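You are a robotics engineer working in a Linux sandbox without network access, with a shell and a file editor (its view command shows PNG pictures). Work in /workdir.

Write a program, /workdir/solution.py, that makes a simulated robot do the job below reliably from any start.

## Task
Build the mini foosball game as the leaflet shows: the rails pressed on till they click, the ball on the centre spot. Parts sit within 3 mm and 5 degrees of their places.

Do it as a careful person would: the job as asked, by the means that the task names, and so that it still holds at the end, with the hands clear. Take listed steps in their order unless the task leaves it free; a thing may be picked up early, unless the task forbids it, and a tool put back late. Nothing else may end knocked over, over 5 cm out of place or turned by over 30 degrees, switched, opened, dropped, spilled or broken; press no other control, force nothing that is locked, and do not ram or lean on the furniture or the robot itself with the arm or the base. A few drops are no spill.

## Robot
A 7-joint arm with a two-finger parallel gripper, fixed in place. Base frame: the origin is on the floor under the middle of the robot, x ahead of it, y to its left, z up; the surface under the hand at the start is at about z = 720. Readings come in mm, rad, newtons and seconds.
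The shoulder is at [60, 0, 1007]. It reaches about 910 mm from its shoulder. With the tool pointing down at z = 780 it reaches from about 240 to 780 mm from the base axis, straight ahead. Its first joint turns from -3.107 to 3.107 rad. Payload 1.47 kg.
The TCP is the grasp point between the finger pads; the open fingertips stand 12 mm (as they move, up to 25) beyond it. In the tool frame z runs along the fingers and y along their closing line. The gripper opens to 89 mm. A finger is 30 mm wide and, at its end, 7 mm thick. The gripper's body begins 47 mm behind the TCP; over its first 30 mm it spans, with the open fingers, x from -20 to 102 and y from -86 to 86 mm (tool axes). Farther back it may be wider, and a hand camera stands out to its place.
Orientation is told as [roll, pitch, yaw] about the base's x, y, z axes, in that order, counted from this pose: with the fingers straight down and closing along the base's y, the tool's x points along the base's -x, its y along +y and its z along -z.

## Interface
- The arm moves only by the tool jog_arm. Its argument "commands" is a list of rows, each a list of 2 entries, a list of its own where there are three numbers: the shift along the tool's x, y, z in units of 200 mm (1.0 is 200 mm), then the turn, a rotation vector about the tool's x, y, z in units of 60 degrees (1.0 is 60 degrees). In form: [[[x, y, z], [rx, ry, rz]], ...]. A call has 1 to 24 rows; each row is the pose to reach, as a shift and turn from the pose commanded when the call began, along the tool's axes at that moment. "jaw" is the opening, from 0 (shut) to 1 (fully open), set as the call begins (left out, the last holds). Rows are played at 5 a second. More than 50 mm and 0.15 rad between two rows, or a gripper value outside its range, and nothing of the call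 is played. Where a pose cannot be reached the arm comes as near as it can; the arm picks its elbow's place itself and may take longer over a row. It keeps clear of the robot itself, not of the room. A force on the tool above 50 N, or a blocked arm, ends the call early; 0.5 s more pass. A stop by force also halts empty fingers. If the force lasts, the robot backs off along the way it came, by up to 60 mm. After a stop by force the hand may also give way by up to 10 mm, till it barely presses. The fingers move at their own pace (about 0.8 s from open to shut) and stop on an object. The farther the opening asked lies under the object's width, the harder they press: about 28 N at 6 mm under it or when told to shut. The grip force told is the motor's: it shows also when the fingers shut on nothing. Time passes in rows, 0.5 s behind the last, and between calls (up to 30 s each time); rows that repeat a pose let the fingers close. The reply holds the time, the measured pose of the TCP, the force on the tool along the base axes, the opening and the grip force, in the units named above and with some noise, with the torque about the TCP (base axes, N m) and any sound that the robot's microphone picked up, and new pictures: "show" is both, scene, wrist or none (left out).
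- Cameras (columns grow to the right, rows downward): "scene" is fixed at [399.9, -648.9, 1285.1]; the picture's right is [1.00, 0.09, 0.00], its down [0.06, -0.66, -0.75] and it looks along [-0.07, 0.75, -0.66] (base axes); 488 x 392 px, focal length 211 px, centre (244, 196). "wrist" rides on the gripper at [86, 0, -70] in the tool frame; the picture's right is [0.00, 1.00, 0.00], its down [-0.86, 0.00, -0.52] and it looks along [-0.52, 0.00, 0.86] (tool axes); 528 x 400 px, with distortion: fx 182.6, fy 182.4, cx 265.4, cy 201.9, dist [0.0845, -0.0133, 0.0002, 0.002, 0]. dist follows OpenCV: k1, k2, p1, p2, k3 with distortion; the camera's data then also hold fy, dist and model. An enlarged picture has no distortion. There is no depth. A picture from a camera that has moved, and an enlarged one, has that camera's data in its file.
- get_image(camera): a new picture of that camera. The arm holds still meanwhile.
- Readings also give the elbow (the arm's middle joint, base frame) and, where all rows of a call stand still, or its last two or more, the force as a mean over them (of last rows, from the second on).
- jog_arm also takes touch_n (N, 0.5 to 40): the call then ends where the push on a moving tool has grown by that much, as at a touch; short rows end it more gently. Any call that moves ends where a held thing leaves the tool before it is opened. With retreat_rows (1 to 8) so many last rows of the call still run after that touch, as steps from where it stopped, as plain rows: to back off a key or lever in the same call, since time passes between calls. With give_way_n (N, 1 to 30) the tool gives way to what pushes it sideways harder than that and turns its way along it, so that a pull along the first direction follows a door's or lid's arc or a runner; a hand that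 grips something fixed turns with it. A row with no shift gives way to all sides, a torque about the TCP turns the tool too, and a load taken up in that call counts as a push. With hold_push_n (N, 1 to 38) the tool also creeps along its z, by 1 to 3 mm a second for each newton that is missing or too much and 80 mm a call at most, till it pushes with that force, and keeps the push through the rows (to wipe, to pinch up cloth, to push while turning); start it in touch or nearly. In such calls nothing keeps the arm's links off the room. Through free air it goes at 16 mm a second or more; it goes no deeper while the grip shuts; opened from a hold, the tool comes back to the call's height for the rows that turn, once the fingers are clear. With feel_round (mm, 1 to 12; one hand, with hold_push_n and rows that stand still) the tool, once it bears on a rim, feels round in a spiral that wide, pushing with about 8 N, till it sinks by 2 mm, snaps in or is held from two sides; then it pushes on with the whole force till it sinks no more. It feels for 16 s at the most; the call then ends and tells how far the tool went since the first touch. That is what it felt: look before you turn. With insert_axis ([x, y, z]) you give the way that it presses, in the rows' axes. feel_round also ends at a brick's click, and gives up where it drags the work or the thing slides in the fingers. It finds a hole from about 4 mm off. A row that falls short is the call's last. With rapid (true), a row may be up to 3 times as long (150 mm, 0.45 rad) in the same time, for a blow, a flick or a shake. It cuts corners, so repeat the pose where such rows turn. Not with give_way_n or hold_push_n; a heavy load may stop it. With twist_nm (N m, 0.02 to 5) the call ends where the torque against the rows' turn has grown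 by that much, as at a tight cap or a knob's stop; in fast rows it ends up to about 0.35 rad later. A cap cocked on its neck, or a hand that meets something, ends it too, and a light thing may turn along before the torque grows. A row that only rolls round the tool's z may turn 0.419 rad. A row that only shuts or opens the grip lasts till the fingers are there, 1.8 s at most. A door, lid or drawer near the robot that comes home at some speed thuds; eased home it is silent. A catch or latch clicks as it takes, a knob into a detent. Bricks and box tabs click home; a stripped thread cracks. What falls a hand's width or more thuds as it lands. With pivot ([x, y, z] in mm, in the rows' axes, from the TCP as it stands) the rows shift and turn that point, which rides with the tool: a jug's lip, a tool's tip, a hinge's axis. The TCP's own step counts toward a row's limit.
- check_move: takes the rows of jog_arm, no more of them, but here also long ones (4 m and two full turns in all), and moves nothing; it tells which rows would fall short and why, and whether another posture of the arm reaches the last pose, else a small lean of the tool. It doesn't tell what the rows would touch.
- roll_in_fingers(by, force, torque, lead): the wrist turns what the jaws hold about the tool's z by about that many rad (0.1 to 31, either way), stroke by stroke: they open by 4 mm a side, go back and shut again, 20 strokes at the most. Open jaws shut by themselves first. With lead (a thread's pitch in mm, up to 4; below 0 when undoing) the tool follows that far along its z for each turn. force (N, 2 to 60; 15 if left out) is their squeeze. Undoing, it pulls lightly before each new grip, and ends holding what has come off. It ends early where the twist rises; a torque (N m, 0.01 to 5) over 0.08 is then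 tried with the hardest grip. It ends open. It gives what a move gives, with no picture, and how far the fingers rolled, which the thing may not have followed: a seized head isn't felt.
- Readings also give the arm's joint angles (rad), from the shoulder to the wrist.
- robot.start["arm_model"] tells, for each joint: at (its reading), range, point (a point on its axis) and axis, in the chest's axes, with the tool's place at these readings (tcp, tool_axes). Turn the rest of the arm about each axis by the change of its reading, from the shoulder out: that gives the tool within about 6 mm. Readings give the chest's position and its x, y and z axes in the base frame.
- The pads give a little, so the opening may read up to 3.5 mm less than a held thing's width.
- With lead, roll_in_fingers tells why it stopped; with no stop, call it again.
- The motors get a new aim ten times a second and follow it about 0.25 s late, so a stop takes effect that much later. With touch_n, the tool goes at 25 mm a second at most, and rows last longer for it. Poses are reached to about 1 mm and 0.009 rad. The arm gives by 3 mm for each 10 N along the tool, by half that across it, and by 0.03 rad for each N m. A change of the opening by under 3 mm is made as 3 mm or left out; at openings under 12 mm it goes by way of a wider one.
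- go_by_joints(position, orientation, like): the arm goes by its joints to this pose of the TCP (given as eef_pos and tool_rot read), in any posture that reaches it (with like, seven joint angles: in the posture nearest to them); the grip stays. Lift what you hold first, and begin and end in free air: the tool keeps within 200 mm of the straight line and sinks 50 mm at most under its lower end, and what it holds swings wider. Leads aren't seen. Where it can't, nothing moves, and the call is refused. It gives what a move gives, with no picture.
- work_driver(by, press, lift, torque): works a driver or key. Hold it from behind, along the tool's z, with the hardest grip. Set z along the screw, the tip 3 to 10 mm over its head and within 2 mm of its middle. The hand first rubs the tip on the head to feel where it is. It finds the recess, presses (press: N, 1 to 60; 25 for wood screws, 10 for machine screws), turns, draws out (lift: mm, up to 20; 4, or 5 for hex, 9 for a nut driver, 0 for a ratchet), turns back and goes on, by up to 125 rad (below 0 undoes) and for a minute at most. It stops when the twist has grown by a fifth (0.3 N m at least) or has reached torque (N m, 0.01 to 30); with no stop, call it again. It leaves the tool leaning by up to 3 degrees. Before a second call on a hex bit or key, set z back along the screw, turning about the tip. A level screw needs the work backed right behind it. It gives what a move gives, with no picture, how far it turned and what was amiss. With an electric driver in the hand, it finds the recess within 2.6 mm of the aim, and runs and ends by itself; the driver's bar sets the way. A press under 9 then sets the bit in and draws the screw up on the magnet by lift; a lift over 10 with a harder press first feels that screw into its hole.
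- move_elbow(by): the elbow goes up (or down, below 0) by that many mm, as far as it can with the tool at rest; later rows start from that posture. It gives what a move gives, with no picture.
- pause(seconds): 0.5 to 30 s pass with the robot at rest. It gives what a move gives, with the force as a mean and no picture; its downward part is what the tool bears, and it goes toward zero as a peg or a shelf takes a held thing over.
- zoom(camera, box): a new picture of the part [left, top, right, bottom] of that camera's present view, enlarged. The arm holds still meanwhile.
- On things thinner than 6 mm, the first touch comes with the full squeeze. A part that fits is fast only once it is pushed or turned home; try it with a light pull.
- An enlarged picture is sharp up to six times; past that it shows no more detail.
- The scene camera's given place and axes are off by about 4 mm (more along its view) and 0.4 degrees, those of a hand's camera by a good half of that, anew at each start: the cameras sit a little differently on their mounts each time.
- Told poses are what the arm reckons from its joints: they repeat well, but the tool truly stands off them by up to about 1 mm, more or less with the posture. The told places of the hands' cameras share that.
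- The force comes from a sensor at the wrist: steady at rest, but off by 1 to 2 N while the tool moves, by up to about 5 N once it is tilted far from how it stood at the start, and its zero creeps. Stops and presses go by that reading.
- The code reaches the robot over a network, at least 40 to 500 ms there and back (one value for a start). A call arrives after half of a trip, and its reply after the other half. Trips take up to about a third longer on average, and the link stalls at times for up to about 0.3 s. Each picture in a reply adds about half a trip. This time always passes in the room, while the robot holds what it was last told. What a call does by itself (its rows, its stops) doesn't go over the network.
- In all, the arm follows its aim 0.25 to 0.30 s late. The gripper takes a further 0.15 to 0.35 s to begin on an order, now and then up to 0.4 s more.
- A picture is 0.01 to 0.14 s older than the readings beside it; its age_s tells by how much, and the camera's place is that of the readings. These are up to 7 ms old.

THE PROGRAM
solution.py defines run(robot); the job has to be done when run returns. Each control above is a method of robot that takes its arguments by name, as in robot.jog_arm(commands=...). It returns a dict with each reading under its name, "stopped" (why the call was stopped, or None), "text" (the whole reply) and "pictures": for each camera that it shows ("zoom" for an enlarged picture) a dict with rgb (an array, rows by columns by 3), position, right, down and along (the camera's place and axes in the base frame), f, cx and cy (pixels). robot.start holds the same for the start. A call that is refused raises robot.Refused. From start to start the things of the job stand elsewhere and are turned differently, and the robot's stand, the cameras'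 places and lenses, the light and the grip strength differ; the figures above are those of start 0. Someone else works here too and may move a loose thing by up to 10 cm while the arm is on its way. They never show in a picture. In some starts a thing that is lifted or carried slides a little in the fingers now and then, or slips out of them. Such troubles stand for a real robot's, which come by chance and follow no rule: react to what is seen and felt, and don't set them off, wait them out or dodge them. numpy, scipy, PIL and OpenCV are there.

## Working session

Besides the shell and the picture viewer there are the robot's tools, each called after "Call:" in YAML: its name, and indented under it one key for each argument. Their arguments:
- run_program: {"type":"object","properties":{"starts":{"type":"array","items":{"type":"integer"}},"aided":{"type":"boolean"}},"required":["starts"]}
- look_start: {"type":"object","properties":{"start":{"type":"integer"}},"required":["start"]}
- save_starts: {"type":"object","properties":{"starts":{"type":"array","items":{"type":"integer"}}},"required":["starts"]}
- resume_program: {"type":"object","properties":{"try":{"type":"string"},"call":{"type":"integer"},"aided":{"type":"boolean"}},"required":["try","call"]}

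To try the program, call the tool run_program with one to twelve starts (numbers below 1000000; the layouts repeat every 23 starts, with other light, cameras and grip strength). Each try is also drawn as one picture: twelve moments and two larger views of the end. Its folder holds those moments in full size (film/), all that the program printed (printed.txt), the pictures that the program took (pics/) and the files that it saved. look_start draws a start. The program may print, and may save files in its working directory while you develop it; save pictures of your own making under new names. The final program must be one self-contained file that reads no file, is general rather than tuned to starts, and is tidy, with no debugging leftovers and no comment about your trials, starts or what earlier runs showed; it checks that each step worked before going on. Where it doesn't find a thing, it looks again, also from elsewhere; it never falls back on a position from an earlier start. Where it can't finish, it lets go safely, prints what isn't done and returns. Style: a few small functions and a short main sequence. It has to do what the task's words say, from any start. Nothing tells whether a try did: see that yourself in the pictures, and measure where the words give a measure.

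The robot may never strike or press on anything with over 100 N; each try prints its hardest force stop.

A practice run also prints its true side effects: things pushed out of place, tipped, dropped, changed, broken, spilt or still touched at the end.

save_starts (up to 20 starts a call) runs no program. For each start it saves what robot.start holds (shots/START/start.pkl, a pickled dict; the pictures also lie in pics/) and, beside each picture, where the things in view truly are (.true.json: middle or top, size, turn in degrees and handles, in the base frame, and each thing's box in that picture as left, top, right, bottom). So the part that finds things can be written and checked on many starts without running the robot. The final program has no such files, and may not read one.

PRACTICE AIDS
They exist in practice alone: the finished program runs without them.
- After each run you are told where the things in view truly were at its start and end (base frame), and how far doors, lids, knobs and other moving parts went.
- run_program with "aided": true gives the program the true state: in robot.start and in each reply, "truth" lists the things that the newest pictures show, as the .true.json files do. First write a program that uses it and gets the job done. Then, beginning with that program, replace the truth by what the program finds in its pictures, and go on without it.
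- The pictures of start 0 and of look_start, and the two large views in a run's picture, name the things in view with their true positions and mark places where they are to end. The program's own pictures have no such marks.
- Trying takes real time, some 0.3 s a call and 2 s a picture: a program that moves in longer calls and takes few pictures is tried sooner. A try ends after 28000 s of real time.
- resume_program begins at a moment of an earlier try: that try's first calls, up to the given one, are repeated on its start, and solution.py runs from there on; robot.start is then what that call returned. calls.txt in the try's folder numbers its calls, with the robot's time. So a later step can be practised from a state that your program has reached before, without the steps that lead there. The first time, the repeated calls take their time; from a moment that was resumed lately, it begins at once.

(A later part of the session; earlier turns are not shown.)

```bash
cd /workdir && ls && wc -l src/*.py && cat src/10_head.py src/20_shapes.py
```

```text
__pycache__
build.sh
dbg
ed.py
fits.pkl
lg.sh
log.txt
pics
runs
shots
sm.sh
solution.py
src
src_019
src_023
start0
tmp
tr.sh
  102 src/10_head.py
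  224 src/20_shapes.py
  135 src/30_arm.py
  119 src/40_see.py
   84 src/45_fit.py
  126 src/50_find.py
  136 src/60_world.py
  207 src/70_hand.py
   75 src/90_run.py
 1208 total
"""Builds the mini foosball game. Lengths are in mm, poses are 4x4 matrices.

The hand camera is calibrated on the board. Parts are found by their colours in several views,
and measured, on the table and in the fingers, by fitting their edges to enlarged pictures.
"""
import re
from collections import namedtuple
from contextlib import suppress
from itertools import product

import cv2
import numpy as np
from numpy.linalg import inv, norm
from scipy.optimize import least_squares
from scipy.spatial.transform import Rotation

PI = np.pi
TABLE = 720.0
UP = np.array([0.0, 0.0, 1.0])


class Trouble(Exception):
    """A step did not work."""


# ---------------------------------------------------------------- geometry

def frame(at=(0, 0, 0), turn=(0, 0, 0)):
    pose = np.eye(4)
    pose[:3, :3] = Rotation.from_rotvec(turn).as_matrix()
    pose[:3, 3] = at
    return pose


def turned(yaw, at=(0, 0, 0)):
    return frame(at, (0, 0, yaw))


def raised(pose, by):
    return frame((0, 0, by)) @ pose


def put(pose, points):
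    return np.asarray(points, float) @ pose[:3, :3].T + pose[:3, 3]


def twist(start, end):
    """Shift and rotation vector from one pose to another, along the axes of the first."""
    step = inv(start) @ end
    return np.r_[step[:3, 3], Rotation.from_matrix(step[:3, :3]).as_rotvec()]


def unit(vectors):
    return vectors / (norm(vectors, axis=-1, keepdims=True) + 1e-9)


def heading(vector):
    return np.arctan2(vector[1], vector[0])


def level(pose):
    """The upright axes at a pose."""
    return turned(heading(pose[:3, 0]), pose[:3, 3])


def wrapped(angle):
    return (angle + PI) % (2 * PI) - PI


def spaced(low, high, step):
    """The middles of equal pieces, each at most a step long."""
    count = max(1, int(np.ceil((high - low) / step)))
    return low + (np.arange(count) + 0.5) * (high - low) / count


def lattice(*axes):
    return np.stack(np.meshgrid(*axes, indexing="ij"), -1).reshape(-1, len(axes))


def box(x, y, z):
    """A box as its two corners. A single number stands for that much to both sides."""
    return np.array([sorted(side) if np.ndim(side) else (-side, side) for side in (x, y, z)], float).T


def vertices(boxes):
    return np.where(lattice(*[(0, 1)] * 3), boxes[:, 1:], boxes[:, :1])


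def distance(points, boxes):
    """From each point to the nearest box; negative inside."""
    beyond = np.maximum(boxes[:, 0] - points[:, None], points[:, None] - boxes[:, 1])
    return (norm(np.maximum(beyond, 0), axis=2) + np.minimum(beyond.max(2), 0)).min(1)


def hidden(eye, points, boxes, grow):
    """Which points lie behind a box, seen from the eye."""
    rays = (points - eye + 1e-9)[:, None]
    one, other = (boxes[:, 0] - grow - eye) / rays, (boxes[:, 1] + grow - eye) / rays
    enter, leave = np.minimum(one, other).max(2), np.maximum(one, other).min(2)
    return ((enter < leave) & (enter < 1) & (leave > 0)).any(1)


# ---------------------------------------------------------------- the parts

def segment(start, end):
    """Rows of (point, direction) along a line."""
    start, end = np.array(start, float), np.array(end, float)
    length = norm(end - start)
    shares = spaced(0, 1, 0.4 / length ** 0.45)[:, None]
    return np.c_[start + shares * (end - start), np.tile((end - start) / length, (len(shares), 1))]


def circle(centre, radius, axis, count=24):
    one = unit(np.cross(axis, (0.3, 0.5, 0.1)))
    angles = spaced(0, 2 * PI, 2 * PI / count)[:, None]
    spokes = np.cos(angles) * one + np.sin(angles) * np.cross(axis, one)
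    return np.c_[centre + radius * spokes, np.cross(axis, spokes)]


def prism(rim, axis, half):
    """The edges of a flat outline drawn out along an axis."""
    loops = [np.insert(np.array(rim, float), axis, end, 1) for end in (-half, half)]
    sides = [ends for loop in loops for ends in zip(loop, np.roll(loop, 1, 0))]
    return np.vstack([segment(*ends) for ends in (*zip(*loops), *sides)])


def creases(boxes):
    """The edges of a union of boxes, without the seams between flush faces."""
    found = []
    for solid, axis, (i, j) in product(boxes, range(3), product((0, 1), repeat=2)):
        across = np.roll(np.eye(3), -axis, 0)[1:]
        corner = solid[i] * across[0] + solid[j] * across[1]
        rows = segment(*(corner + np.eye(3)[axis] * solid[end] for end in (0, 1)))
        filled = sum(distance(rows[:, :3] + 0.2 * np.dot(signs, across), boxes) < 0
                     for signs in product((-1, 1), repeat=2))
        found.append(rows[filled % 2 == 1])
    return np.vstack(found)


def lathe(profile, axis=0):
    """Points on a turned body, from pairs of (place along the axis, radius)."""
    return np.vstack([circle(np.eye(3)[axis] * at, radius, np.eye(3)[axis], 20)[:, :3] for at, radius in profile])


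def rounded(solid, radius):
    """Points on a box with rounded edges."""
    ways = unit(lattice(*[(0, 1)] * 3)[1:])
    return np.vstack([np.where(signs, solid[1] + radius * (ways - 1), solid[0] - radius * (ways - 1))
                      for signs in product((0, 1), repeat=3)])


Hold = namedtuple("Hold", "tip width turn", defaults=[(0, 0, 0)])
Hold.__doc__ = "Where the fingertips take a part and its width there. In the turned axes y closes and z leads out."
SIDES = [(PI / 2, 0, 0), (-PI / 2, 0, 0)]


class Shape:
    """A kind of part. Its x runs along it and its z is up in the game.

    solids: (colour, box) pairs; edges: those of the solids if none are given;
    turns: in how many turns about z it is the same; alike: turns about its middle that look much the same;
    rests: the ways it is laid out, as (height over the table, pitch); least: the rating from which it counts as found;
    holds: for building it in; spares: further holds for when it has fallen; flips: the ways round for the hand;
    entry: how high over its place it meets its guides; tight: whether it goes between two posts.
    """

    def __init__(self, name, solids, edges=None, turns=1, alike=(), middle=0, rests=((0, 0),), least=0.15,
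                 holds=(), spares=(), flips=(0, PI), entry=68, tight=False):
        self.name, self.least, self.entry, self.tight = name, least, entry, tight
        self.holds, self.spares, self.flips, self.middle = holds, spares, flips, frame(middle * UP)
        self.rests = [frame((0, 0, TABLE + height), (0, pitch, 0)) for height, pitch in rests]
        self.alike = [frame(middle * UP, turn) @ frame(-middle * UP) for turn in ((0, 0, 0), *alike)]
        self.twins = [turned(2 * PI * k / turns) for k in range(turns)]
        self.solids, self.boxes = solids, np.array([solid for _, solid in solids])
        self.edges = creases(self.boxes) if edges is None else edges
        self.size = norm(self.edges[:, :3], axis=1).max()
        self.corners = lattice(*np.c_[self.edges[:, :3].min(0), self.edges[:, :3].max(0)])
        self.filling = np.vstack([lattice(*(spaced(*side, 9) for side in solid.T)) for solid in self.boxes])
        self.probes = self.make_probes()

    def make_probes(self):
        """Rows of (point, weight) for each colour: just inside it, and just beside it."""
        random, probes = np.random.default_rng(0), {}
        ways = np.tile(np.vstack([np.eye(3)[:2], -np.eye(3)[:2]] * 3 + [UP, -UP]), (3, 1))
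        for colour in sorted({colour for colour, _ in self.solids if colour}):
            own = np.array([solid for name, solid in self.solids if name == colour])
            sizes, rows = np.prod(own[:, 1] - own[:, 0], axis=1), []
            for way, (low, high) in zip(ways, own[random.choice(len(own), len(ways), p=sizes / sizes.sum())]):
                ray = low + random.uniform(0.25, 0.75, 3) * (high - low) + np.arange(-3, 400)[:, None] * way
                gaps = distance(ray, own)
                out = np.argmax(gaps > 8)
                rows += [(*ray[np.flatnonzero(gaps[:out] < 0)[-1] - 2], 1), (*ray[out], -1)]
            probes[colour] = np.array(rows) / (1, 1, 1, len(ways))
        return probes

    def play(self, shift):
        """How far the part may be off in all six ways, if its middle is off by the shift."""
        extent = np.ptp(self.corners, axis=0)
        return np.r_[[shift] * 3, np.minimum(0.25, 1.5 * shift / np.maximum(np.roll(extent, 1), np.roll(extent, 2)))]

    def outline(self, eye):
        return self.edges[~hidden(eye, self.edges[:, :3], self.boxes, -0.1)]


class Rounded(Shape):
    """A part without sharp edges, made of (colour, points on a convex body) pairs."""

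    def __init__(self, name, bodies, **features):
        self.bodies = [points for _, points in bodies]
        margins = [min(np.sort(np.ptp(points, axis=0))[:2] * (0.3, 0.15)) for points in self.bodies]
        cores = [(colour, np.array([points.min(0) + margin, points.max(0) - margin]))
                 for (colour, points), margin in zip(bodies, margins)]
        super().__init__(name, cores, **features)

    def outline(self, eye):
        rows = []
        for points in self.bodies:
            ahead = unit(points.mean(0) - eye)
            one = unit(np.cross(ahead, (0.3, 0.5, 0.1)))
            rays = (points - eye) @ np.c_[one, np.cross(ahead, one), ahead]
            loop = points[cv2.convexHull(np.float32(rays[:, :2] / rays[:, 2:]), returnPoints=False).ravel()]
            rows += [segment(*ends) for ends in zip(loop, np.roll(loop, 1, 0))]
        rows = np.vstack(rows)
        return rows[~hidden(eye, rows[:, :3], self.boxes, 0)]


def make_board():
    lines = [((-130, y), (130, y)) for y in (-80.7, 80.7)] + [((x, -78), (x, 78)) for x in (-132, 132)]
    for side in (-1, 1):
        lines += [((0, side * 26), (0, side * 78)), ((side * 105.1, -30), (side * 105.1, 30))]
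        lines += [((side * 107, y), (side * 130, y)) for y in (-32.5, 32.5)]
    marks = [circle((0, 0, 0.6), radius, UP, 36) for radius in (21.4, 23.6, 6.3)]
    for (start, end), side in product(lines, (-1.1, 1.1)):
        aside = side * unit(np.cross(UP, (*np.subtract(end, start), 0))) + 0.6 * UP
        marks.append(segment(aside + (*start, 0), aside + (*end, 0)))
    solids = [(None, box(172, 105, (-24, -16))), ("green", box(134.7, 105, (-16, 0)))]
    for side in (-1, 1):
        solids += [("green", box((side * 159.3, side * 172), 105, (-16, 0))),
                   ("green", box((side * 134.7, side * 159.3), 74.7, (-16, 0)))]
        solids += [("green", box((side * 134.7, side * 159.3), (y * 99.3, y * 105), (-16, 0))) for y in (-1, 1)]
    edges = np.vstack([creases(np.array([solid for _, solid in solids])), *marks])
    solids += [(colour, box((side * 107, side * 130), 31, (-1, 0))) for side, colour in ((-1, "red"), (1, "blue"))]
    return Shape("board", solids, edges, rests=[(24, 0)])


def make_post():
    solids = [box(12, 12, (0, 16)), box(6, 6, (16, 84))]
    for x, y in product((-1, 1), repeat=2):
        solids += [box((x * gap, x * 12), (y * gap, y * 12), z) for gap, z in ((3.3, (16, 80)), (5.3, (80, 84)))]
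    edges = creases(np.array(solids))
    yaws = (PI / 8, PI / 4, -PI / 8)
    return Shape("corner post", [("black", solid) for solid in solids], edges[abs(edges[:, 2] - 81.9) > 2], turns=4,
                 alike=[*np.outer(yaws, UP), *(turned(yaw / 2)[:3, 0] * PI for yaw in (0, *yaws))], middle=42,
                 least=0.18, holds=[Hold((0, 0, 52), 24)], spares=[Hold((-10, 0, 56), 24, (0, PI / 2, 0))], entry=16)


def flat_holds(places, half, middle, width):
    """Holds across the height of a part that lies on either side; half is how far it reaches under its middle."""
    return [Hold((x, (half - 1.5) * np.sign(turn[0]), middle), width, turn) for x in places for turn in SIDES]


def make_side_wall():
    solids = [box(140.5, 3, (0, 40))]
    for gap, z in ((3.5, (40, 56)), (6, (56, 60))):
        ends = [-140.5, *(x + side * gap for x in NOTCHES for side in (-1, 1)), 140.5]
        solids += [box(x, 3, z) for x in zip(ends[::2], ends[1::2])]
    notch = ((-6, 60), (-3.5, 56), (-3.5, 40), (3.5, 40), (3.5, 56), (6, 60))
    rim = [(-140.5, 0), (-140.5, 60), *((at + x, z) for at in NOTCHES for x, z in notch), (140.5, 60), (140.5, 0)]
    return Shape("side wall", [("wood", solid) for solid in solids], prism(rim, 1, 3), turns=2, alike=[(PI, 0, 0)],
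                 middle=30, rests=[(4, 0)], least=0.11, holds=[Hold((x, 0, 34), 6) for x in (10, 80, -60)],
                 spares=flat_holds((0, 55), 3, 30, 60), flips=[PI], tight=True)


def make_goal_wall(colour):
    solids = [box(80.5, 3, (31, 60)), box((-80.5, -30), 3, (0, 31)), box((30, 80.5), 3, (0, 31))]
    net = [box(33, (3, 24), (31, 34)), box(33, (21, 24), (0, 31))]
    net += [box((side * 30, side * 33), (3, 21), (0, 31)) for side in (-1, 1)]
    return Shape(f"{colour} goal wall", [(colour, solid) for solid in solids] + [(None, solid) for solid in net],
                 alike=PI * np.eye(3), middle=30, holds=[Hold((0, 0, 38), 6)],
                 spares=flat_holds((-52, 52), 3, 30, 60), tight=True)


def make_rod(colour, players):
    player = [rounded(box(7, 5, (-14, 7.7)), 2.2), rounded(box(6, 3, (-38, -14)), 1),
              lathe([(7.8, 3), (10.3, 4.6), (12.3, 4.6), (15.3, 2.5)], 2)]
    bodies = [(colour, points + (x, 0, 0)) for x in players for points in player]
    bodies += [(None, lathe([(side * 59, 6), (side * 65, 6)])) for side in (-1, 1)]
    bodies += [(None, lathe([(-114.6, 3), (115, 3)])), (colour, lathe([(115, 6), (117.7, 8), (155.6, 8), (158.3, 6)]))]
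    places = np.clip(sorted(players, key=lambda x: abs(x - 20)), -42, 42)
    return Rounded(f"{colour} {len(players)}-player rod", bodies, alike=[(roll, 0, 0) for roll in (-0.5, 0.5)],
                   rests=[(49, 0), (38, 0), *((47, pitch) for pitch in (-0.3, -0.15, 0.15, 0.3))], least=0.2,
                   holds=[Hold((x, 0, -12), 10) for x in places], spares=flat_holds(places, 5, -11.3, 53.3), entry=22)


def make_rail(name, half):
    rim = [(3.3, 8.3), (3.3, 0), (6.3, 0), (7, 0.7), (7, 15.3), (6.3, 16)]
    solids = [box(half - 0.7, y, z) for y, z in ((6.3, (8.3, 16)), ((3.3, 7), (0.7, 15.3)), ((-7, -3.3), (0.7, 15.3)))]
    spares = [*flat_holds((35,), 7.5, 8, 16), Hold((35, 0, 13.5), 14, (PI, 0, 0)), Hold((35, 0, 2.5), 14)]
    return Shape(name, [("black", solid) for solid in solids],
                 prism(rim + [(-y, z) for y, z in rim[::-1]], 0, half - 0.35), turns=2,
                 alike=[(k * PI / 4, 0, 0) for k in range(1, 8)], middle=8, least=0.21,
                 holds=[Hold((half - 86, 0, 2.5), 14)], spares=spares, flips=[PI], entry=16, tight=True)


NOTCHES = (-105, -35, 35, 105)
BOARD, POST, SIDE_WALL = make_board(), make_post(), make_side_wall()
RED_WALL, BLUE_WALL = make_goal_wall("red"), make_goal_wall("blue")
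RED_TWO, RED_THREE = make_rod("red", (-40, 40)), make_rod("red", (-48, 0, 48))
BLUE_TWO, BLUE_THREE = make_rod("blue", (-40, 40)), make_rod("blue", (-48, 0, 48))
LONG_RAIL, SHORT_RAIL = make_rail("long rail", 134), make_rail("short rail", 74)
SPHERE = lathe([(10 * np.cos(angle), 10 * np.sin(angle)) for angle in spaced(0, PI, 0.2)], 2)
BALL = Rounded("ball", [("yellow", SPHERE)], turns=12, rests=[(14, 0), (10, 0), (34, 0)], holds=[Hold((0, 0, -5), 20)],
               entry=8)
RODS, RAILS = (RED_THREE, BLUE_THREE, RED_TWO, BLUE_TWO), (LONG_RAIL, SHORT_RAIL)

STEPS = [(shape, turned(yaw, at)) for shape, yaw, at in [
    *((POST, 0, (x, y, -16)) for x, y in product((-147, 147), (-87, 87))),
    (SIDE_WALL, 0, (0, -87, 0)), (SIDE_WALL, 0, (0, 87, 0)),
    (RED_WALL, PI / 2, (-147, 0, 0)), (BLUE_WALL, -PI / 2, (147, 0, 0)),
    (RED_TWO, -PI / 2, (-105, 0, 43)), (RED_THREE, -PI / 2, (35, 0, 43)),
    (BLUE_THREE, PI / 2, (-35, 0, 43)), (BLUE_TWO, PI / 2, (105, 0, 43)),
    (LONG_RAIL, 0, (0, -87, 52)), (LONG_RAIL, 0, (0, 87, 52)),
    (SHORT_RAIL, PI / 2, (-147, 0, 52)), (SHORT_RAIL, PI / 2, (147, 0, 52)),
    (BALL, 0, (0, 0, 10.3))]]
```

```bash
cd /workdir && cat src/30_arm.py src/40_see.py
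```

```text
# ---------------------------------------------------------------- the arm

DOWN = np.diag([-1.0, 1.0, -1.0, 1.0])
FULL_OPENING = 89.0
SPIN_LIMIT = 2.7


def fingertip(opening):
    """How far the fingertips stand beyond the TCP."""
    return np.sqrt(55 ** 2 - (opening / 2 - 9) ** 2) - 30


def hand_boxes(opening):
    """Camera, body, fingers and links, in the tool frame."""
    tip, boxes = fingertip(opening), [box((30, 104), 17, (-125, -52)), box((-22, 31), 50, (-160, -45))]
    for side in (-1, 1):
        for wide, thick, back in ((15.5, 7, (0, 40)), (9, 13, (6, 40)), (15, 19, (36, 52)), (9, 32, (50, 62)),
                                  (9, 49, (60, 78))):
            boxes.append(box(wide, (side * opening / 2, side * (opening / 2 + thick)), tip - np.array(back)))
    return np.array(boxes)


class Arm:
    def __init__(self, robot):
        self.robot, self.clicks = robot, 0
        self.note(robot.start)
        chest = np.array(robot.start["chest position"])
        self.shoulder = chest + robot.start["arm_model"]["point"][1]

    def note(self, reply):
        self.reply, self.opening = reply, reply["gripper_width"]
        turn = Rotation.from_euler("xyz", reply["tool_rot"]).as_rotvec()
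        self.pose = frame(reply["eef_pos"], turn) @ DOWN
        self.clicks += bool(re.search("heard:.*(snap|click)", reply["text"]))

    def call(self, control, **arguments):
        try:
            self.note(control(**arguments))
        except self.robot.Refused as refusal:
            raise Trouble(f"a move was refused ({refusal})") from refusal

    def spare_reach(self, pose):
        """How far the arm is from being stretched out, or from folding onto itself."""
        along = pose[:3, 2]
        flange = pose[:3, 3] - 247 * along - self.shoulder
        wrist = flange - 76 * unit(flange - along * (flange @ along))
        return min(649 - norm(wrist), norm(flange[:2]) - 185)

    def polar(self, pose):
        """Bearing, radius and height about the shoulder, the last joint's turn, and the tool's lean."""
        x, y, z = pose[:3, 3] - self.shoulder
        bearing = np.arctan2(y, x)
        lean = unit(np.cross(-UP, pose[:3, 2])) * np.arccos(np.clip(-pose[2, 2], -1, 1))
        spin = wrapped(heading((frame(turn=-lean) @ pose)[:3, 0]) - bearing)
        return np.r_[bearing, np.hypot(x, y), z, spin, put(turned(-bearing), lean)]

    def from_polar(self, bearing, radius, height, spin, *lean):
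        base = turned(bearing, self.shoulder)
        return base @ frame((radius, 0, height), lean or (0, 0, 0)) @ turned(spin + PI) @ DOWN

    def follow(self, poses, **options):
        """Passes through the poses; tells whether a touch that was asked for ended the move."""
        for first in range(0, len(poses), 24):
            steps = [twist(self.pose, pose) for pose in poses[first:first + 24]]
            rows = [[list(step[:3] / 200), list(step[3:] * 3 / PI)] for step in steps]
            self.call(self.robot.jog_arm, commands=rows, **options)
            if self.reply["stopped"] and "left the tool" in self.reply["stopped"]:
                raise Trouble("it slipped out of the fingers")
            if self.reply["stopped"] and options.keys() - {"jaw"}:
                return True
            if self.reply["stopped"] or "out of reach" in self.reply["text"] and \
                    norm(twist(self.pose, poses[:first + 24][-1])[:3]) > 5:
                raise Trouble("the arm did not get there")
        return False

    def line(self, goal, step=25, **options):
        way = twist(self.pose, goal)
        count = int(max(norm(way[:3]) / step, norm(way[3:]) / 0.1)) + 1
        return self.follow([self.pose @ frame(*(way * k / count).reshape(2, 3)) for k in range(1, count + 1)],
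                           **options)

    def settle(self, goal, held):
        """Brings a held part closely to the goal. The joints stick in small steps, so each try backs off first."""
        axes = turned(self.polar(goal)[0], (goal @ held)[:3, 3])
        aside = axes @ frame((2, 3, 6), (0.012, 0.012, -0.012)) @ inv(axes) @ goal
        for _ in range(4):
            stopped = self.follow([aside] * 2 + [goal] * 3, touch_n=4)
            miss = twist(goal @ held, self.pose @ held)
            if stopped or (norm(miss[:2]) < 0.35 and norm(miss[3:]) < 0.005):
                return

    def swing(self, goal, **options):
        """Goes round the shoulder, the way that the last joint allows, drawing in while it turns."""
        start, end = self.polar(self.pose), self.polar(goal)
        way = end - start
        way[0] = wrapped(way[0])
        middle = start + way / 2
        draw_in = np.clip(middle[1] - 440, 0, 150) * min(1, abs(way[3]) / 1.2)
        length = np.hypot(way[0] * max(start[1], end[1]), norm(way[1:3])) + 2 * draw_in
        count = int(max(length / 28, (abs(way[0] + way[3]) + norm(way[4:])) / 0.085)) + 3
        shares = np.arange(1, count + 1) / count
        shares -= np.sin(2 * PI * shares) / (6 * PI)
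        inward = np.eye(len(way))[1] * draw_in
        self.follow([self.from_polar(*(start + share * way - inward * np.sin(PI * share))) for share in (*shares, 1)],
                    **options)

    def rise(self, height, **options):
        if self.pose[2, 3] < height - 5:
            self.line(raised(self.pose, height - self.pose[2, 3]), **options)

    def travel(self, goal, height, **options):
        """Up to the height, across, and down to the goal."""
        if abs(self.reply["joint angles"][2]) > 0.6:
            self.straighten()
        self.rise(height)
        below = max(0, height - goal[2, 3])
        self.swing(raised(goal, below), **options)
        if below:
            self.line(goal)

    def straighten(self):
        """Puts the elbow, which drifts aside as the arm moves, over the line from the shoulder to the hand."""
        self.rise(self.shoulder[2] - 80)
        bearing, radius, height, spin = self.polar(self.pose)[:4]
        spin = np.clip(spin, -SPIN_LIMIT, SPIN_LIMIT)
        goal = self.from_polar(bearing, np.clip(radius, 350, 550), max(height, -30), spin)
        angles = Rotation.from_matrix((goal @ DOWN)[:3, :3]).as_euler("xyz")
        with suppress(Trouble):
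            self.call(self.robot.go_by_joints, position=list(goal[:3, 3]), orientation=list(angles),
                      like=[bearing, 0, 0, 2, 0, 1.2, -spin])

    def jaws(self, opening):
        self.follow([self.pose] * 3, jaw=opening / FULL_OPENING)


# ---------------------------------------------------------------- pictures

HUES = {"red": (3, 12, 0.45), "yellow": (50, 14, 0.55), "green": (125, 30, 0.28), "blue": (222, 25, 0.35)}


def ramp(values, middle, width):
    return np.clip(0.5 + (values - middle) / width, 0, 1)


def wooden(rgb):
    """Where a picture is yellower than the table, but not as brown as the stands."""
    logs, most = np.log(rgb + 8), rgb.max(2)
    table = (most >= np.median(most)) & (rgb.min(2) > 0.55 * most) | (most == most.max())
    red, green, blue = np.moveaxis(logs - np.median(logs[table], 0), 2, 0)
    share = ramp(green - blue - 0.6 * (red - green) + 0.4 * np.maximum(green - 0.15, 0), 0.13, 0.1)
    share *= ramp(red - green, -0.16, 0.06) * ramp(2 * green - blue - red, -0.03, 0.08) * ramp(most, 45, 30)
    glaring = ramp(rgb[..., 1], 229, 12) * ramp(rgb[..., 1] - rgb[..., 2], 18, 10) * ramp(red - green, -0.14, 0.06)
    return np.maximum(share, glaring)


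def coloured(rgb, colour):
    """How much each pixel has the colour."""
    hue, saturation, value = cv2.split(cv2.cvtColor(rgb, cv2.COLOR_RGB2HSV))
    if colour == "wood":
        return wooden(rgb)
    if colour == "black":
        dark = ramp(-value * (1 + saturation) / max(np.percentile(value, 75), 150), -0.62, 0.25)
        return dark * ramp(-value * saturation, -32, 14)
    middle, width, least = HUES[colour]
    near = ramp(-abs((hue - middle + 180) % 360 - 180), -width, 6)
    return near * ramp(saturation, least, 0.15) * ramp(value, 45, 30)


def camera_pose(picture):
    axes = np.c_[picture["right"], picture["down"], picture["along"]]
    return frame(picture["position"], Rotation.from_matrix(axes).as_rotvec())


class View:
    """A picture without distortion, its camera's pose, and the hand that stands in the way."""

    def __init__(self, picture, pose, hand, opening):
        self.rgb = cv2.GaussianBlur(picture["rgb"].astype(np.float32), (0, 0), 0.7)
        self.focal, self.centre = picture["f"], np.array([picture["cx"], picture["cy"]]) - 0.5
        self.pose, self.hand, self.opening = pose, hand, opening

    def colour(self, name, others):
        """For each pixel: how much it has this colour, and whether the fingers and other parts leave it free."""
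        share = coloured(self.rgb, name)
        free = np.ones_like(share)
        for boxes, pose in [(hand_boxes(self.opening)[2:], self.hand), *others]:
            for corners in put(pose, vertices(boxes)):
                if boxes is not BOARD.boxes and self.local(corners)[:, 2].min() > 10:
                    cv2.fillConvexPoly(free, cv2.convexHull(self.pixels(corners).astype(np.int32)), 0)
        free = cv2.erode(free, np.ones((5, 5)), borderValue=0)
        return np.dstack([share * free, free])

    def local(self, points):
        return put(inv(self.pose), points)

    def pixels(self, points):
        local = self.local(points)
        return self.centre + self.focal * local[..., :2] / np.maximum(local[..., 2:], 1e-3)

    def sees(self, points, others=()):
        at, eye = self.pixels(points), self.pose[:3, 3]
        seen = ((at > 3) & (at < np.array(self.rgb.shape[1::-1]) - 4)).all(1)
        for boxes, pose in [(hand_boxes(self.opening)[1:], self.hand), *others]:
            seen[seen] = ~hidden(put(inv(pose), eye), put(inv(pose), points[seen]), boxes, 1.0)
        return seen

    def sample(self, image, points):
        at = self.pixels(points).astype(np.float32)
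        return cv2.remap(image, at, None, cv2.INTER_LINEAR, borderMode=cv2.BORDER_REPLICATE)


class Camera:
    """The hand camera; self.mount is its pose in the tool frame."""

    def __init__(self, arm):
        self.arm, self.lens = arm, arm.robot.start["pictures"]["wrist"]
        self.size = np.array(self.lens["rgb"].shape[1::-1], float)
        self.mount = inv(arm.pose) @ camera_pose(self.lens)

    def zoom(self, low, high):
        half = self.size * np.clip(((high - low) / self.size).max() / 2, 0.085, 0.5)
        middle = np.clip((low + high) / 2, half, self.size - half)
        region = [int(value) for value in (*(middle - half), *(middle + half))]
        picture = self.arm.robot.zoom(camera="wrist", box=region)["pictures"]["zoom"]
        return View(picture, self.arm.pose @ self.mount, self.arm.pose, self.arm.opening)

    def look(self):
        """A picture of all that lies ahead of the fingers."""
        return self.zoom(self.size * (0.125, 0), self.size * (0.875, 0.75))

    def study(self, shape, pose, rows=120):
        """Enlarged pictures of a part, strip by strip."""
        local = put(inv(self.arm.pose @ self.mount) @ pose, shape.edges[:, :3])
        rays = local[:, :2] / np.maximum(local[:, 2:], 1)
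        squared = np.minimum((rays ** 2).sum(1, keepdims=True), 2)
        bend = 1 + self.lens["dist"][0] * squared + self.lens["dist"][1] * squared ** 2
        at = np.clip((self.lens["cx"], self.lens["cy"]) + self.lens["f"] * rays * bend, 0, self.size * (1, 0.82))
        (left, top), (right, bottom) = at.min(0) - 18, at.max(0) + 18
        cuts = np.linspace(max(top, 0), bottom, int((bottom - max(top, 0)) / max(rows, 0.75 * (right - left))) + 2)
        return [self.zoom(np.array([left, a - 5]), np.array([right, b + 5])) for a, b in zip(cuts, cuts[1:])]

    def scene(self):
        picture = self.arm.robot.get_image(camera="scene")["pictures"]["scene"]
        return View(picture, camera_pose(picture), self.arm.pose, self.arm.opening)

    def stance(self, target, spin, away, lean=0.0):
        """A tool pose that has the target in the middle of the free view, leaning where it is far."""
        offset = (self.mount[0, 3] - 0.3 * away, 0, self.mount[2, 3] + away)
        bearing = heading(target - self.arm.shoulder)
        poses = [turned(bearing, target) @ frame(turn=(0, -lean - more, 0)) @ turned(spin + PI) @ DOWN
                 @ frame(np.negative(offset)) for more in (0, 0.15, -0.15, 0.3, -0.3, 0.45, 0.6, 0.75)]
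        return max(poses, key=lambda pose: min(self.arm.spare_reach(pose), 15))
```

```bash
cd /workdir && cat src/45_fit.py src/50_find.py
```

```text
# ---------------------------------------------------------------- measuring by edges

def edges_near(view, shape, pose, reach, others):
    """The outline's points in view, the way across them, and the picture's edges along that way."""
    eye = view.pose[:3, 3]
    rows = shape.outline(put(inv(pose), eye))
    points, along = put(pose, rows[:, :3]), rows[:, 3:] @ pose[:3, :3].T
    across = np.cross(along, unit(points - eye))
    keep = (norm(across, axis=1) > 0.3) & view.sees(points, others)
    if keep.sum() < 8:
        return None
    points, along, across = points[keep], along[keep], unit(across[keep])
    pixel = np.median(view.local(points)[:, 2]) / view.focal
    count = int(reach / (0.7 * pixel)) + 6
    offsets = np.arange(-count, count + 1) * 0.7 * pixel
    lines = points[:, None] + offsets[:, None] * across[:, None]
    profile = sum(view.sample(view.rgb, lines + k * pixel * along[:, None]) for k in (-1.5, 0, 1.5)) / 3
    slope = norm(np.sqrt(profile[:, 2:] + 20) - np.sqrt(profile[:, :-2] + 20), axis=2)
    before, here, after = slope[:, :-2], slope[:, 1:-1], slope[:, 2:]
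    peaks = np.where((here > before) & (here >= after), here, 0)
    where = offsets[2:-2] + 0.35 * pixel * (before - after) / np.minimum(before - 2 * here + after, -1e-6)
    best = np.argsort(-peaks, axis=1)[:, :8]
    strength = np.take_along_axis(peaks, best, 1) ** 2
    return (points, across, np.take_along_axis(where, best, 1), strength / (strength + 0.4),
            np.full(len(points), pixel))


class Matching:
    """Outline points and the edges near them. A step of the pose moves the points by lever @ step."""

    def __init__(self, lever, where, weights, pixel):
        self.lever, self.where, self.weights, self.pixel = lever, where, weights, pixel

    def match(self, steps, slack):
        """After each step: the edge that suits each point best, and how well."""
        blur = np.maximum(slack * norm(self.lever, axis=1), 0.7 * self.pixel + 0.1)[:, None]
        match = self.weights * np.exp(-0.5 * ((self.where - (steps @ self.lever.T)[..., None]) / blur) ** 2)
        return self.where[np.arange(len(blur)), match.argmax(-1)], match.max(-1)

    def best(self, steps, slack, count=1):
        score = self.match(steps, slack)[1].mean(1) - 0.003 * (steps ** 2).sum(1)
        return steps[np.argsort(-score)[:count]]

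    def refine(self, steps, slacks, moved=0):
        for slack in slacks:
            edge, match = self.match(steps, slack)
            trust = self.lever.T * (match / (self.pixel + 0.2) ** 2)[:, None] * min(1, 100 / len(self.pixel))
            pull = trust @ edge[..., None] - np.reshape(moved, (-1, 1))
            steps = np.linalg.solve(trust @ self.lever + np.eye(6), pull)[..., 0]
        return steps

    def search(self):
        """The step, within the whole spread, that lays most of the outline on edges."""
        some = slice(None, None, len(self.lever) // 250 + 1)
        rough = Matching(self.lever[some], self.where[some], self.weights[some], self.pixel[some])
        steps = rough.best(np.random.default_rng(0).uniform(-1, 1, (1500, 6)), 0.08, 40)
        steps = rough.refine(np.vstack([steps, np.zeros((1, 6))]), (0.1, 0.06, 0.06, 0.03, 0.03, 0, 0))
        step = self.best(steps, 0)
        for axis in np.eye(6)[self.lever.any(0)]:
            step = self.best(np.vstack([step, step + (np.linspace(-1, 1, 61)[:, None] - step) * axis]), 0.02)
        return step


def fit(shape, pose, views, spread, axes=None, others=()):
    """Moves the pose onto the edges in the views; returns it and the share of its outline that is seen.

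    spread: how far off the pose may be, along and about the given axes (by default its own).
    """
    axes, spread = (pose if axes is None else axes), np.array(spread, float)
    start, moved = pose, np.zeros(6)
    reach = spread[:3].max() + spread[3:].max() * shape.size
    for share in (1, 0.2, 0.05):
        found = [edges_near(view, shape, pose, reach * share + 0.5, others) for view in views]
        if not any(found):
            return start, 0.0
        points, across, *edges = map(np.concatenate, zip(*filter(None, found)))
        across = across @ axes[:3, :3]
        matching = Matching(np.c_[across, np.cross(put(inv(axes), points), across)] * spread, *edges)
        step = matching.refine(matching.search() if share == 1 else np.zeros((1, 6)), (0.02, 0, 0, 0), moved)
        moved = moved + step[0]
        pose = axes @ frame(*(moved * spread).reshape(2, 3)) @ inv(axes) @ start
    return pose, matching.match(step, 0)[1].mean()


# ---------------------------------------------------------------- finding by colour

def filled(views, colour, points, others):
    """How well the views agree that the colour is at these points (an array of rows by columns)."""
    shown, seen = np.moveaxis(sum(view.sample(view.colour(colour, others), points) for view in views), -1, 0)
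    return (shown / (seen + 0.1)) ** 2


def contrast(shape, pose, views, others):
    """Near 1 where the part's colours fill its place and stop at its bounds."""
    return np.mean([filled(views, colour, put(pose, rows[None, :, :3]), others) @ rows[:, 3]
                    for colour, rows in shape.probes.items()])


def measure(shape, pose, views, shift, others=(), fallen=False):
    """Fits a part that may be off by the shift; returns how sure that is, and its pose.

    Unless it has fallen, it stays as upright as it is, and only a rod may rise, tilt or roll.
    """
    play = shape.play(shift) * (1 if fallen or shape in RODS else np.array([1, 1, 0, 0, 0, 1]))
    fits = [fit(shape, pose @ turn, views, play, pose @ shape.middle, others)
            for turn in shape.alike if fallen or turn[2, 2] > 0.99]
    pose, support = max(fits, key=lambda result: result[1])
    return support * contrast(shape, pose, views, others), pose


def apart(shape, one, other):
    """How far the part's corners lie from each other in two poses."""
    return min(norm(put(one @ twin, shape.corners) - put(other, shape.corners), axis=1).max()
               for twin in shape.twins)


def overlaps(shape, pose, others):
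    """How many of the others, given as (boxes, pose), take up the part's place."""
    points = put(pose, shape.filling)
    return sum(np.mean(distance(put(inv(place), points), boxes) < 2) > 0.15 for boxes, place in others)


class Search:
    """Looks for one kind of part in a space above the table, in which the views mark its colours."""

    def __init__(self, shape, views, middle, half, others=(), cell=3.0):
        self.shape, self.views, self.others, self.cell = shape, views, others, cell
        self.axes = turned(heading(middle[:3, 0]), (*middle[:2, 3], TABLE)) @ frame((-half[0], -half[1], 0))
        sides = [np.arange(0, side, cell) for side in (2 * half[0], 2 * half[1], 130)]
        cells = put(self.axes, lattice(*sides)).astype(np.float32).reshape(len(sides[0]), -1, 3)
        self.spaces = {colour: np.pad(filled(views, colour, cells, others).reshape(*map(len, sides)), 1)
                       for colour in shape.probes}
        self.random = np.random.default_rng(0)

    def scores(self, turns, places):
        total = 0
        for colour, rows in self.shape.probes.items():
            cells = np.rint((turns @ rows[:, :3].T + places[..., None]) / self.cell).astype(int) + 1
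            space = self.spaces[colour]
            total += space.ravel()[np.ravel_multi_index(cells.transpose(1, 0, 2), space.shape, "clip")] @ rows[:, 3]
        return total / len(self.spaces) + 0.03 * np.minimum(self.lowest(turns) + places[:, 2] + 6, 0)

    def lowest(self, turns):
        return (turns[:, 2] @ self.shape.corners.T).min(1)

    def rests(self, count, fallen):
        """Turns and heights: as such parts are laid out, or on any side, aslant and on top of other things."""
        random = self.random
        if not fallen:
            rests = np.array(self.shape.rests)[random.integers(len(self.shape.rests), size=count)]
            return rests[:, :3, :3], rests[:, 2, 3] - TABLE
        sides = Rotation.from_rotvec(random.choice([hold.turn for hold in (*self.shape.holds[:1], *self.shape.spares)],
                                                   count))
        tilts = Rotation.from_rotvec(random.normal(0, 0.6, (count, 3)) * random.random((count, 1)) ** 2)
        turns = (tilts * sides.inv()).as_matrix()
        return turns, 90 * random.random(count) ** 2 - self.lowest(turns)

    def seeds(self, count, fallen):
        """Poses in which some point of the part lies on a narrow patch of its colour."""
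        colour, random = min(self.spaces, key=lambda name: self.spaces[name].sum()), self.random
        space, inside = self.spaces[colour][1:, 1:, 1:], self.shape.probes[colour][::2, :3]
        side = int(self.shape.size / self.cell) | 1
        patches = np.maximum(space - cv2.blur(space, (side, side)), 0) ** 3 + 1e-9
        turns, heights = self.rests(count, fallen)
        turns = Rotation.from_rotvec(random.uniform(-PI, PI, (count, 1)) * UP).as_matrix() @ turns
        arms = (turns @ inside[random.integers(len(inside), size=count), :, None])[..., 0]
        layers = np.rint((heights + arms[:, 2]) / self.cell).clip(0, space.shape[2] - 1)
        cells = np.zeros((count, 2))
        for layer in np.unique(layers):
            shares, chosen = np.cumsum(patches[..., int(layer)], dtype=float), layers == layer
            drawn = np.searchsorted(shares, random.uniform(0, shares[-1], chosen.sum()))
            cells[chosen] = np.transpose(np.unravel_index(drawn, space.shape[:2]))
        return turns, np.c_[self.cell * cells - arms[:, :2], heights]

    def guesses(self, fallen=False):
        """Poses that suit the colours, the best first."""
        turns, places = self.seeds(60000 * (1 + 2 * fallen), fallen)
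        scores, free = self.scores(turns, places), np.array([1, 1, fallen, fallen, fallen, 1])
        for count, step in [(4000, 12)] * (8 + 16 * fallen) + [(1500, 6)] * (10 + 20 * fallen) + [(500, 2)] * 14:
            order = np.argsort(-scores)
            marks = np.c_[places, turns[:, :, 0] * self.shape.corners[-1, 0] / 3, 8 * turns[:, :, 2]]
            kinds = np.rint(marks[order] / 8) @ self.random.random(9)
            best = np.resize(order[np.sort(np.unique(kinds, return_index=True)[1])][:count], count)
            turns, places, scores = turns[best], places[best], scores[best]
            moves = self.random.normal(0, step, (count, 6)) * self.random.random((count, 6)) * free
            tried = Rotation.from_rotvec(moves[:, 3:] / self.shape.size).as_matrix() @ turns, places + moves[:, :3]
            better = self.scores(*tried) > scores
            turns[better], places[better] = tried[0][better], tried[1][better]
            scores[better] = self.scores(turns[better], places[better])
        return [self.axes @ frame(places[k], Rotation.from_matrix(turns[k]).as_rotvec()) for k in np.argsort(-scores)]

    def rated(self, count, fallen=False):
        """That many unlike guesses, fitted to the edges, as (rating, pose) with the best first."""
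        shape, tried = self.shape, []
        for pose in self.guesses(fallen):
            if len(tried) < count and all(apart(shape, pose, other) > 25 for _, other in tried) \
                    and overlaps(shape, pose, tried) < 2 + fallen and not overlaps(shape, pose, self.others):
                tried.append((shape.boxes, pose))
        rated = [measure(shape, pose, self.views, 2.5 * self.cell, self.others, fallen) for _, pose in tried]
        return sorted(rated, key=lambda entry: -entry[0])

    def find(self, count=1):
        """The poses of up to that many such parts that lie as they are laid out."""
        found = []
        for rating, pose in self.rated(2 + 2 * count):
            if rating > self.shape.least and not overlaps(self.shape, pose, found):
                found.append((self.shape.boxes, pose))
        return [pose for _, pose in found[:count]]
```

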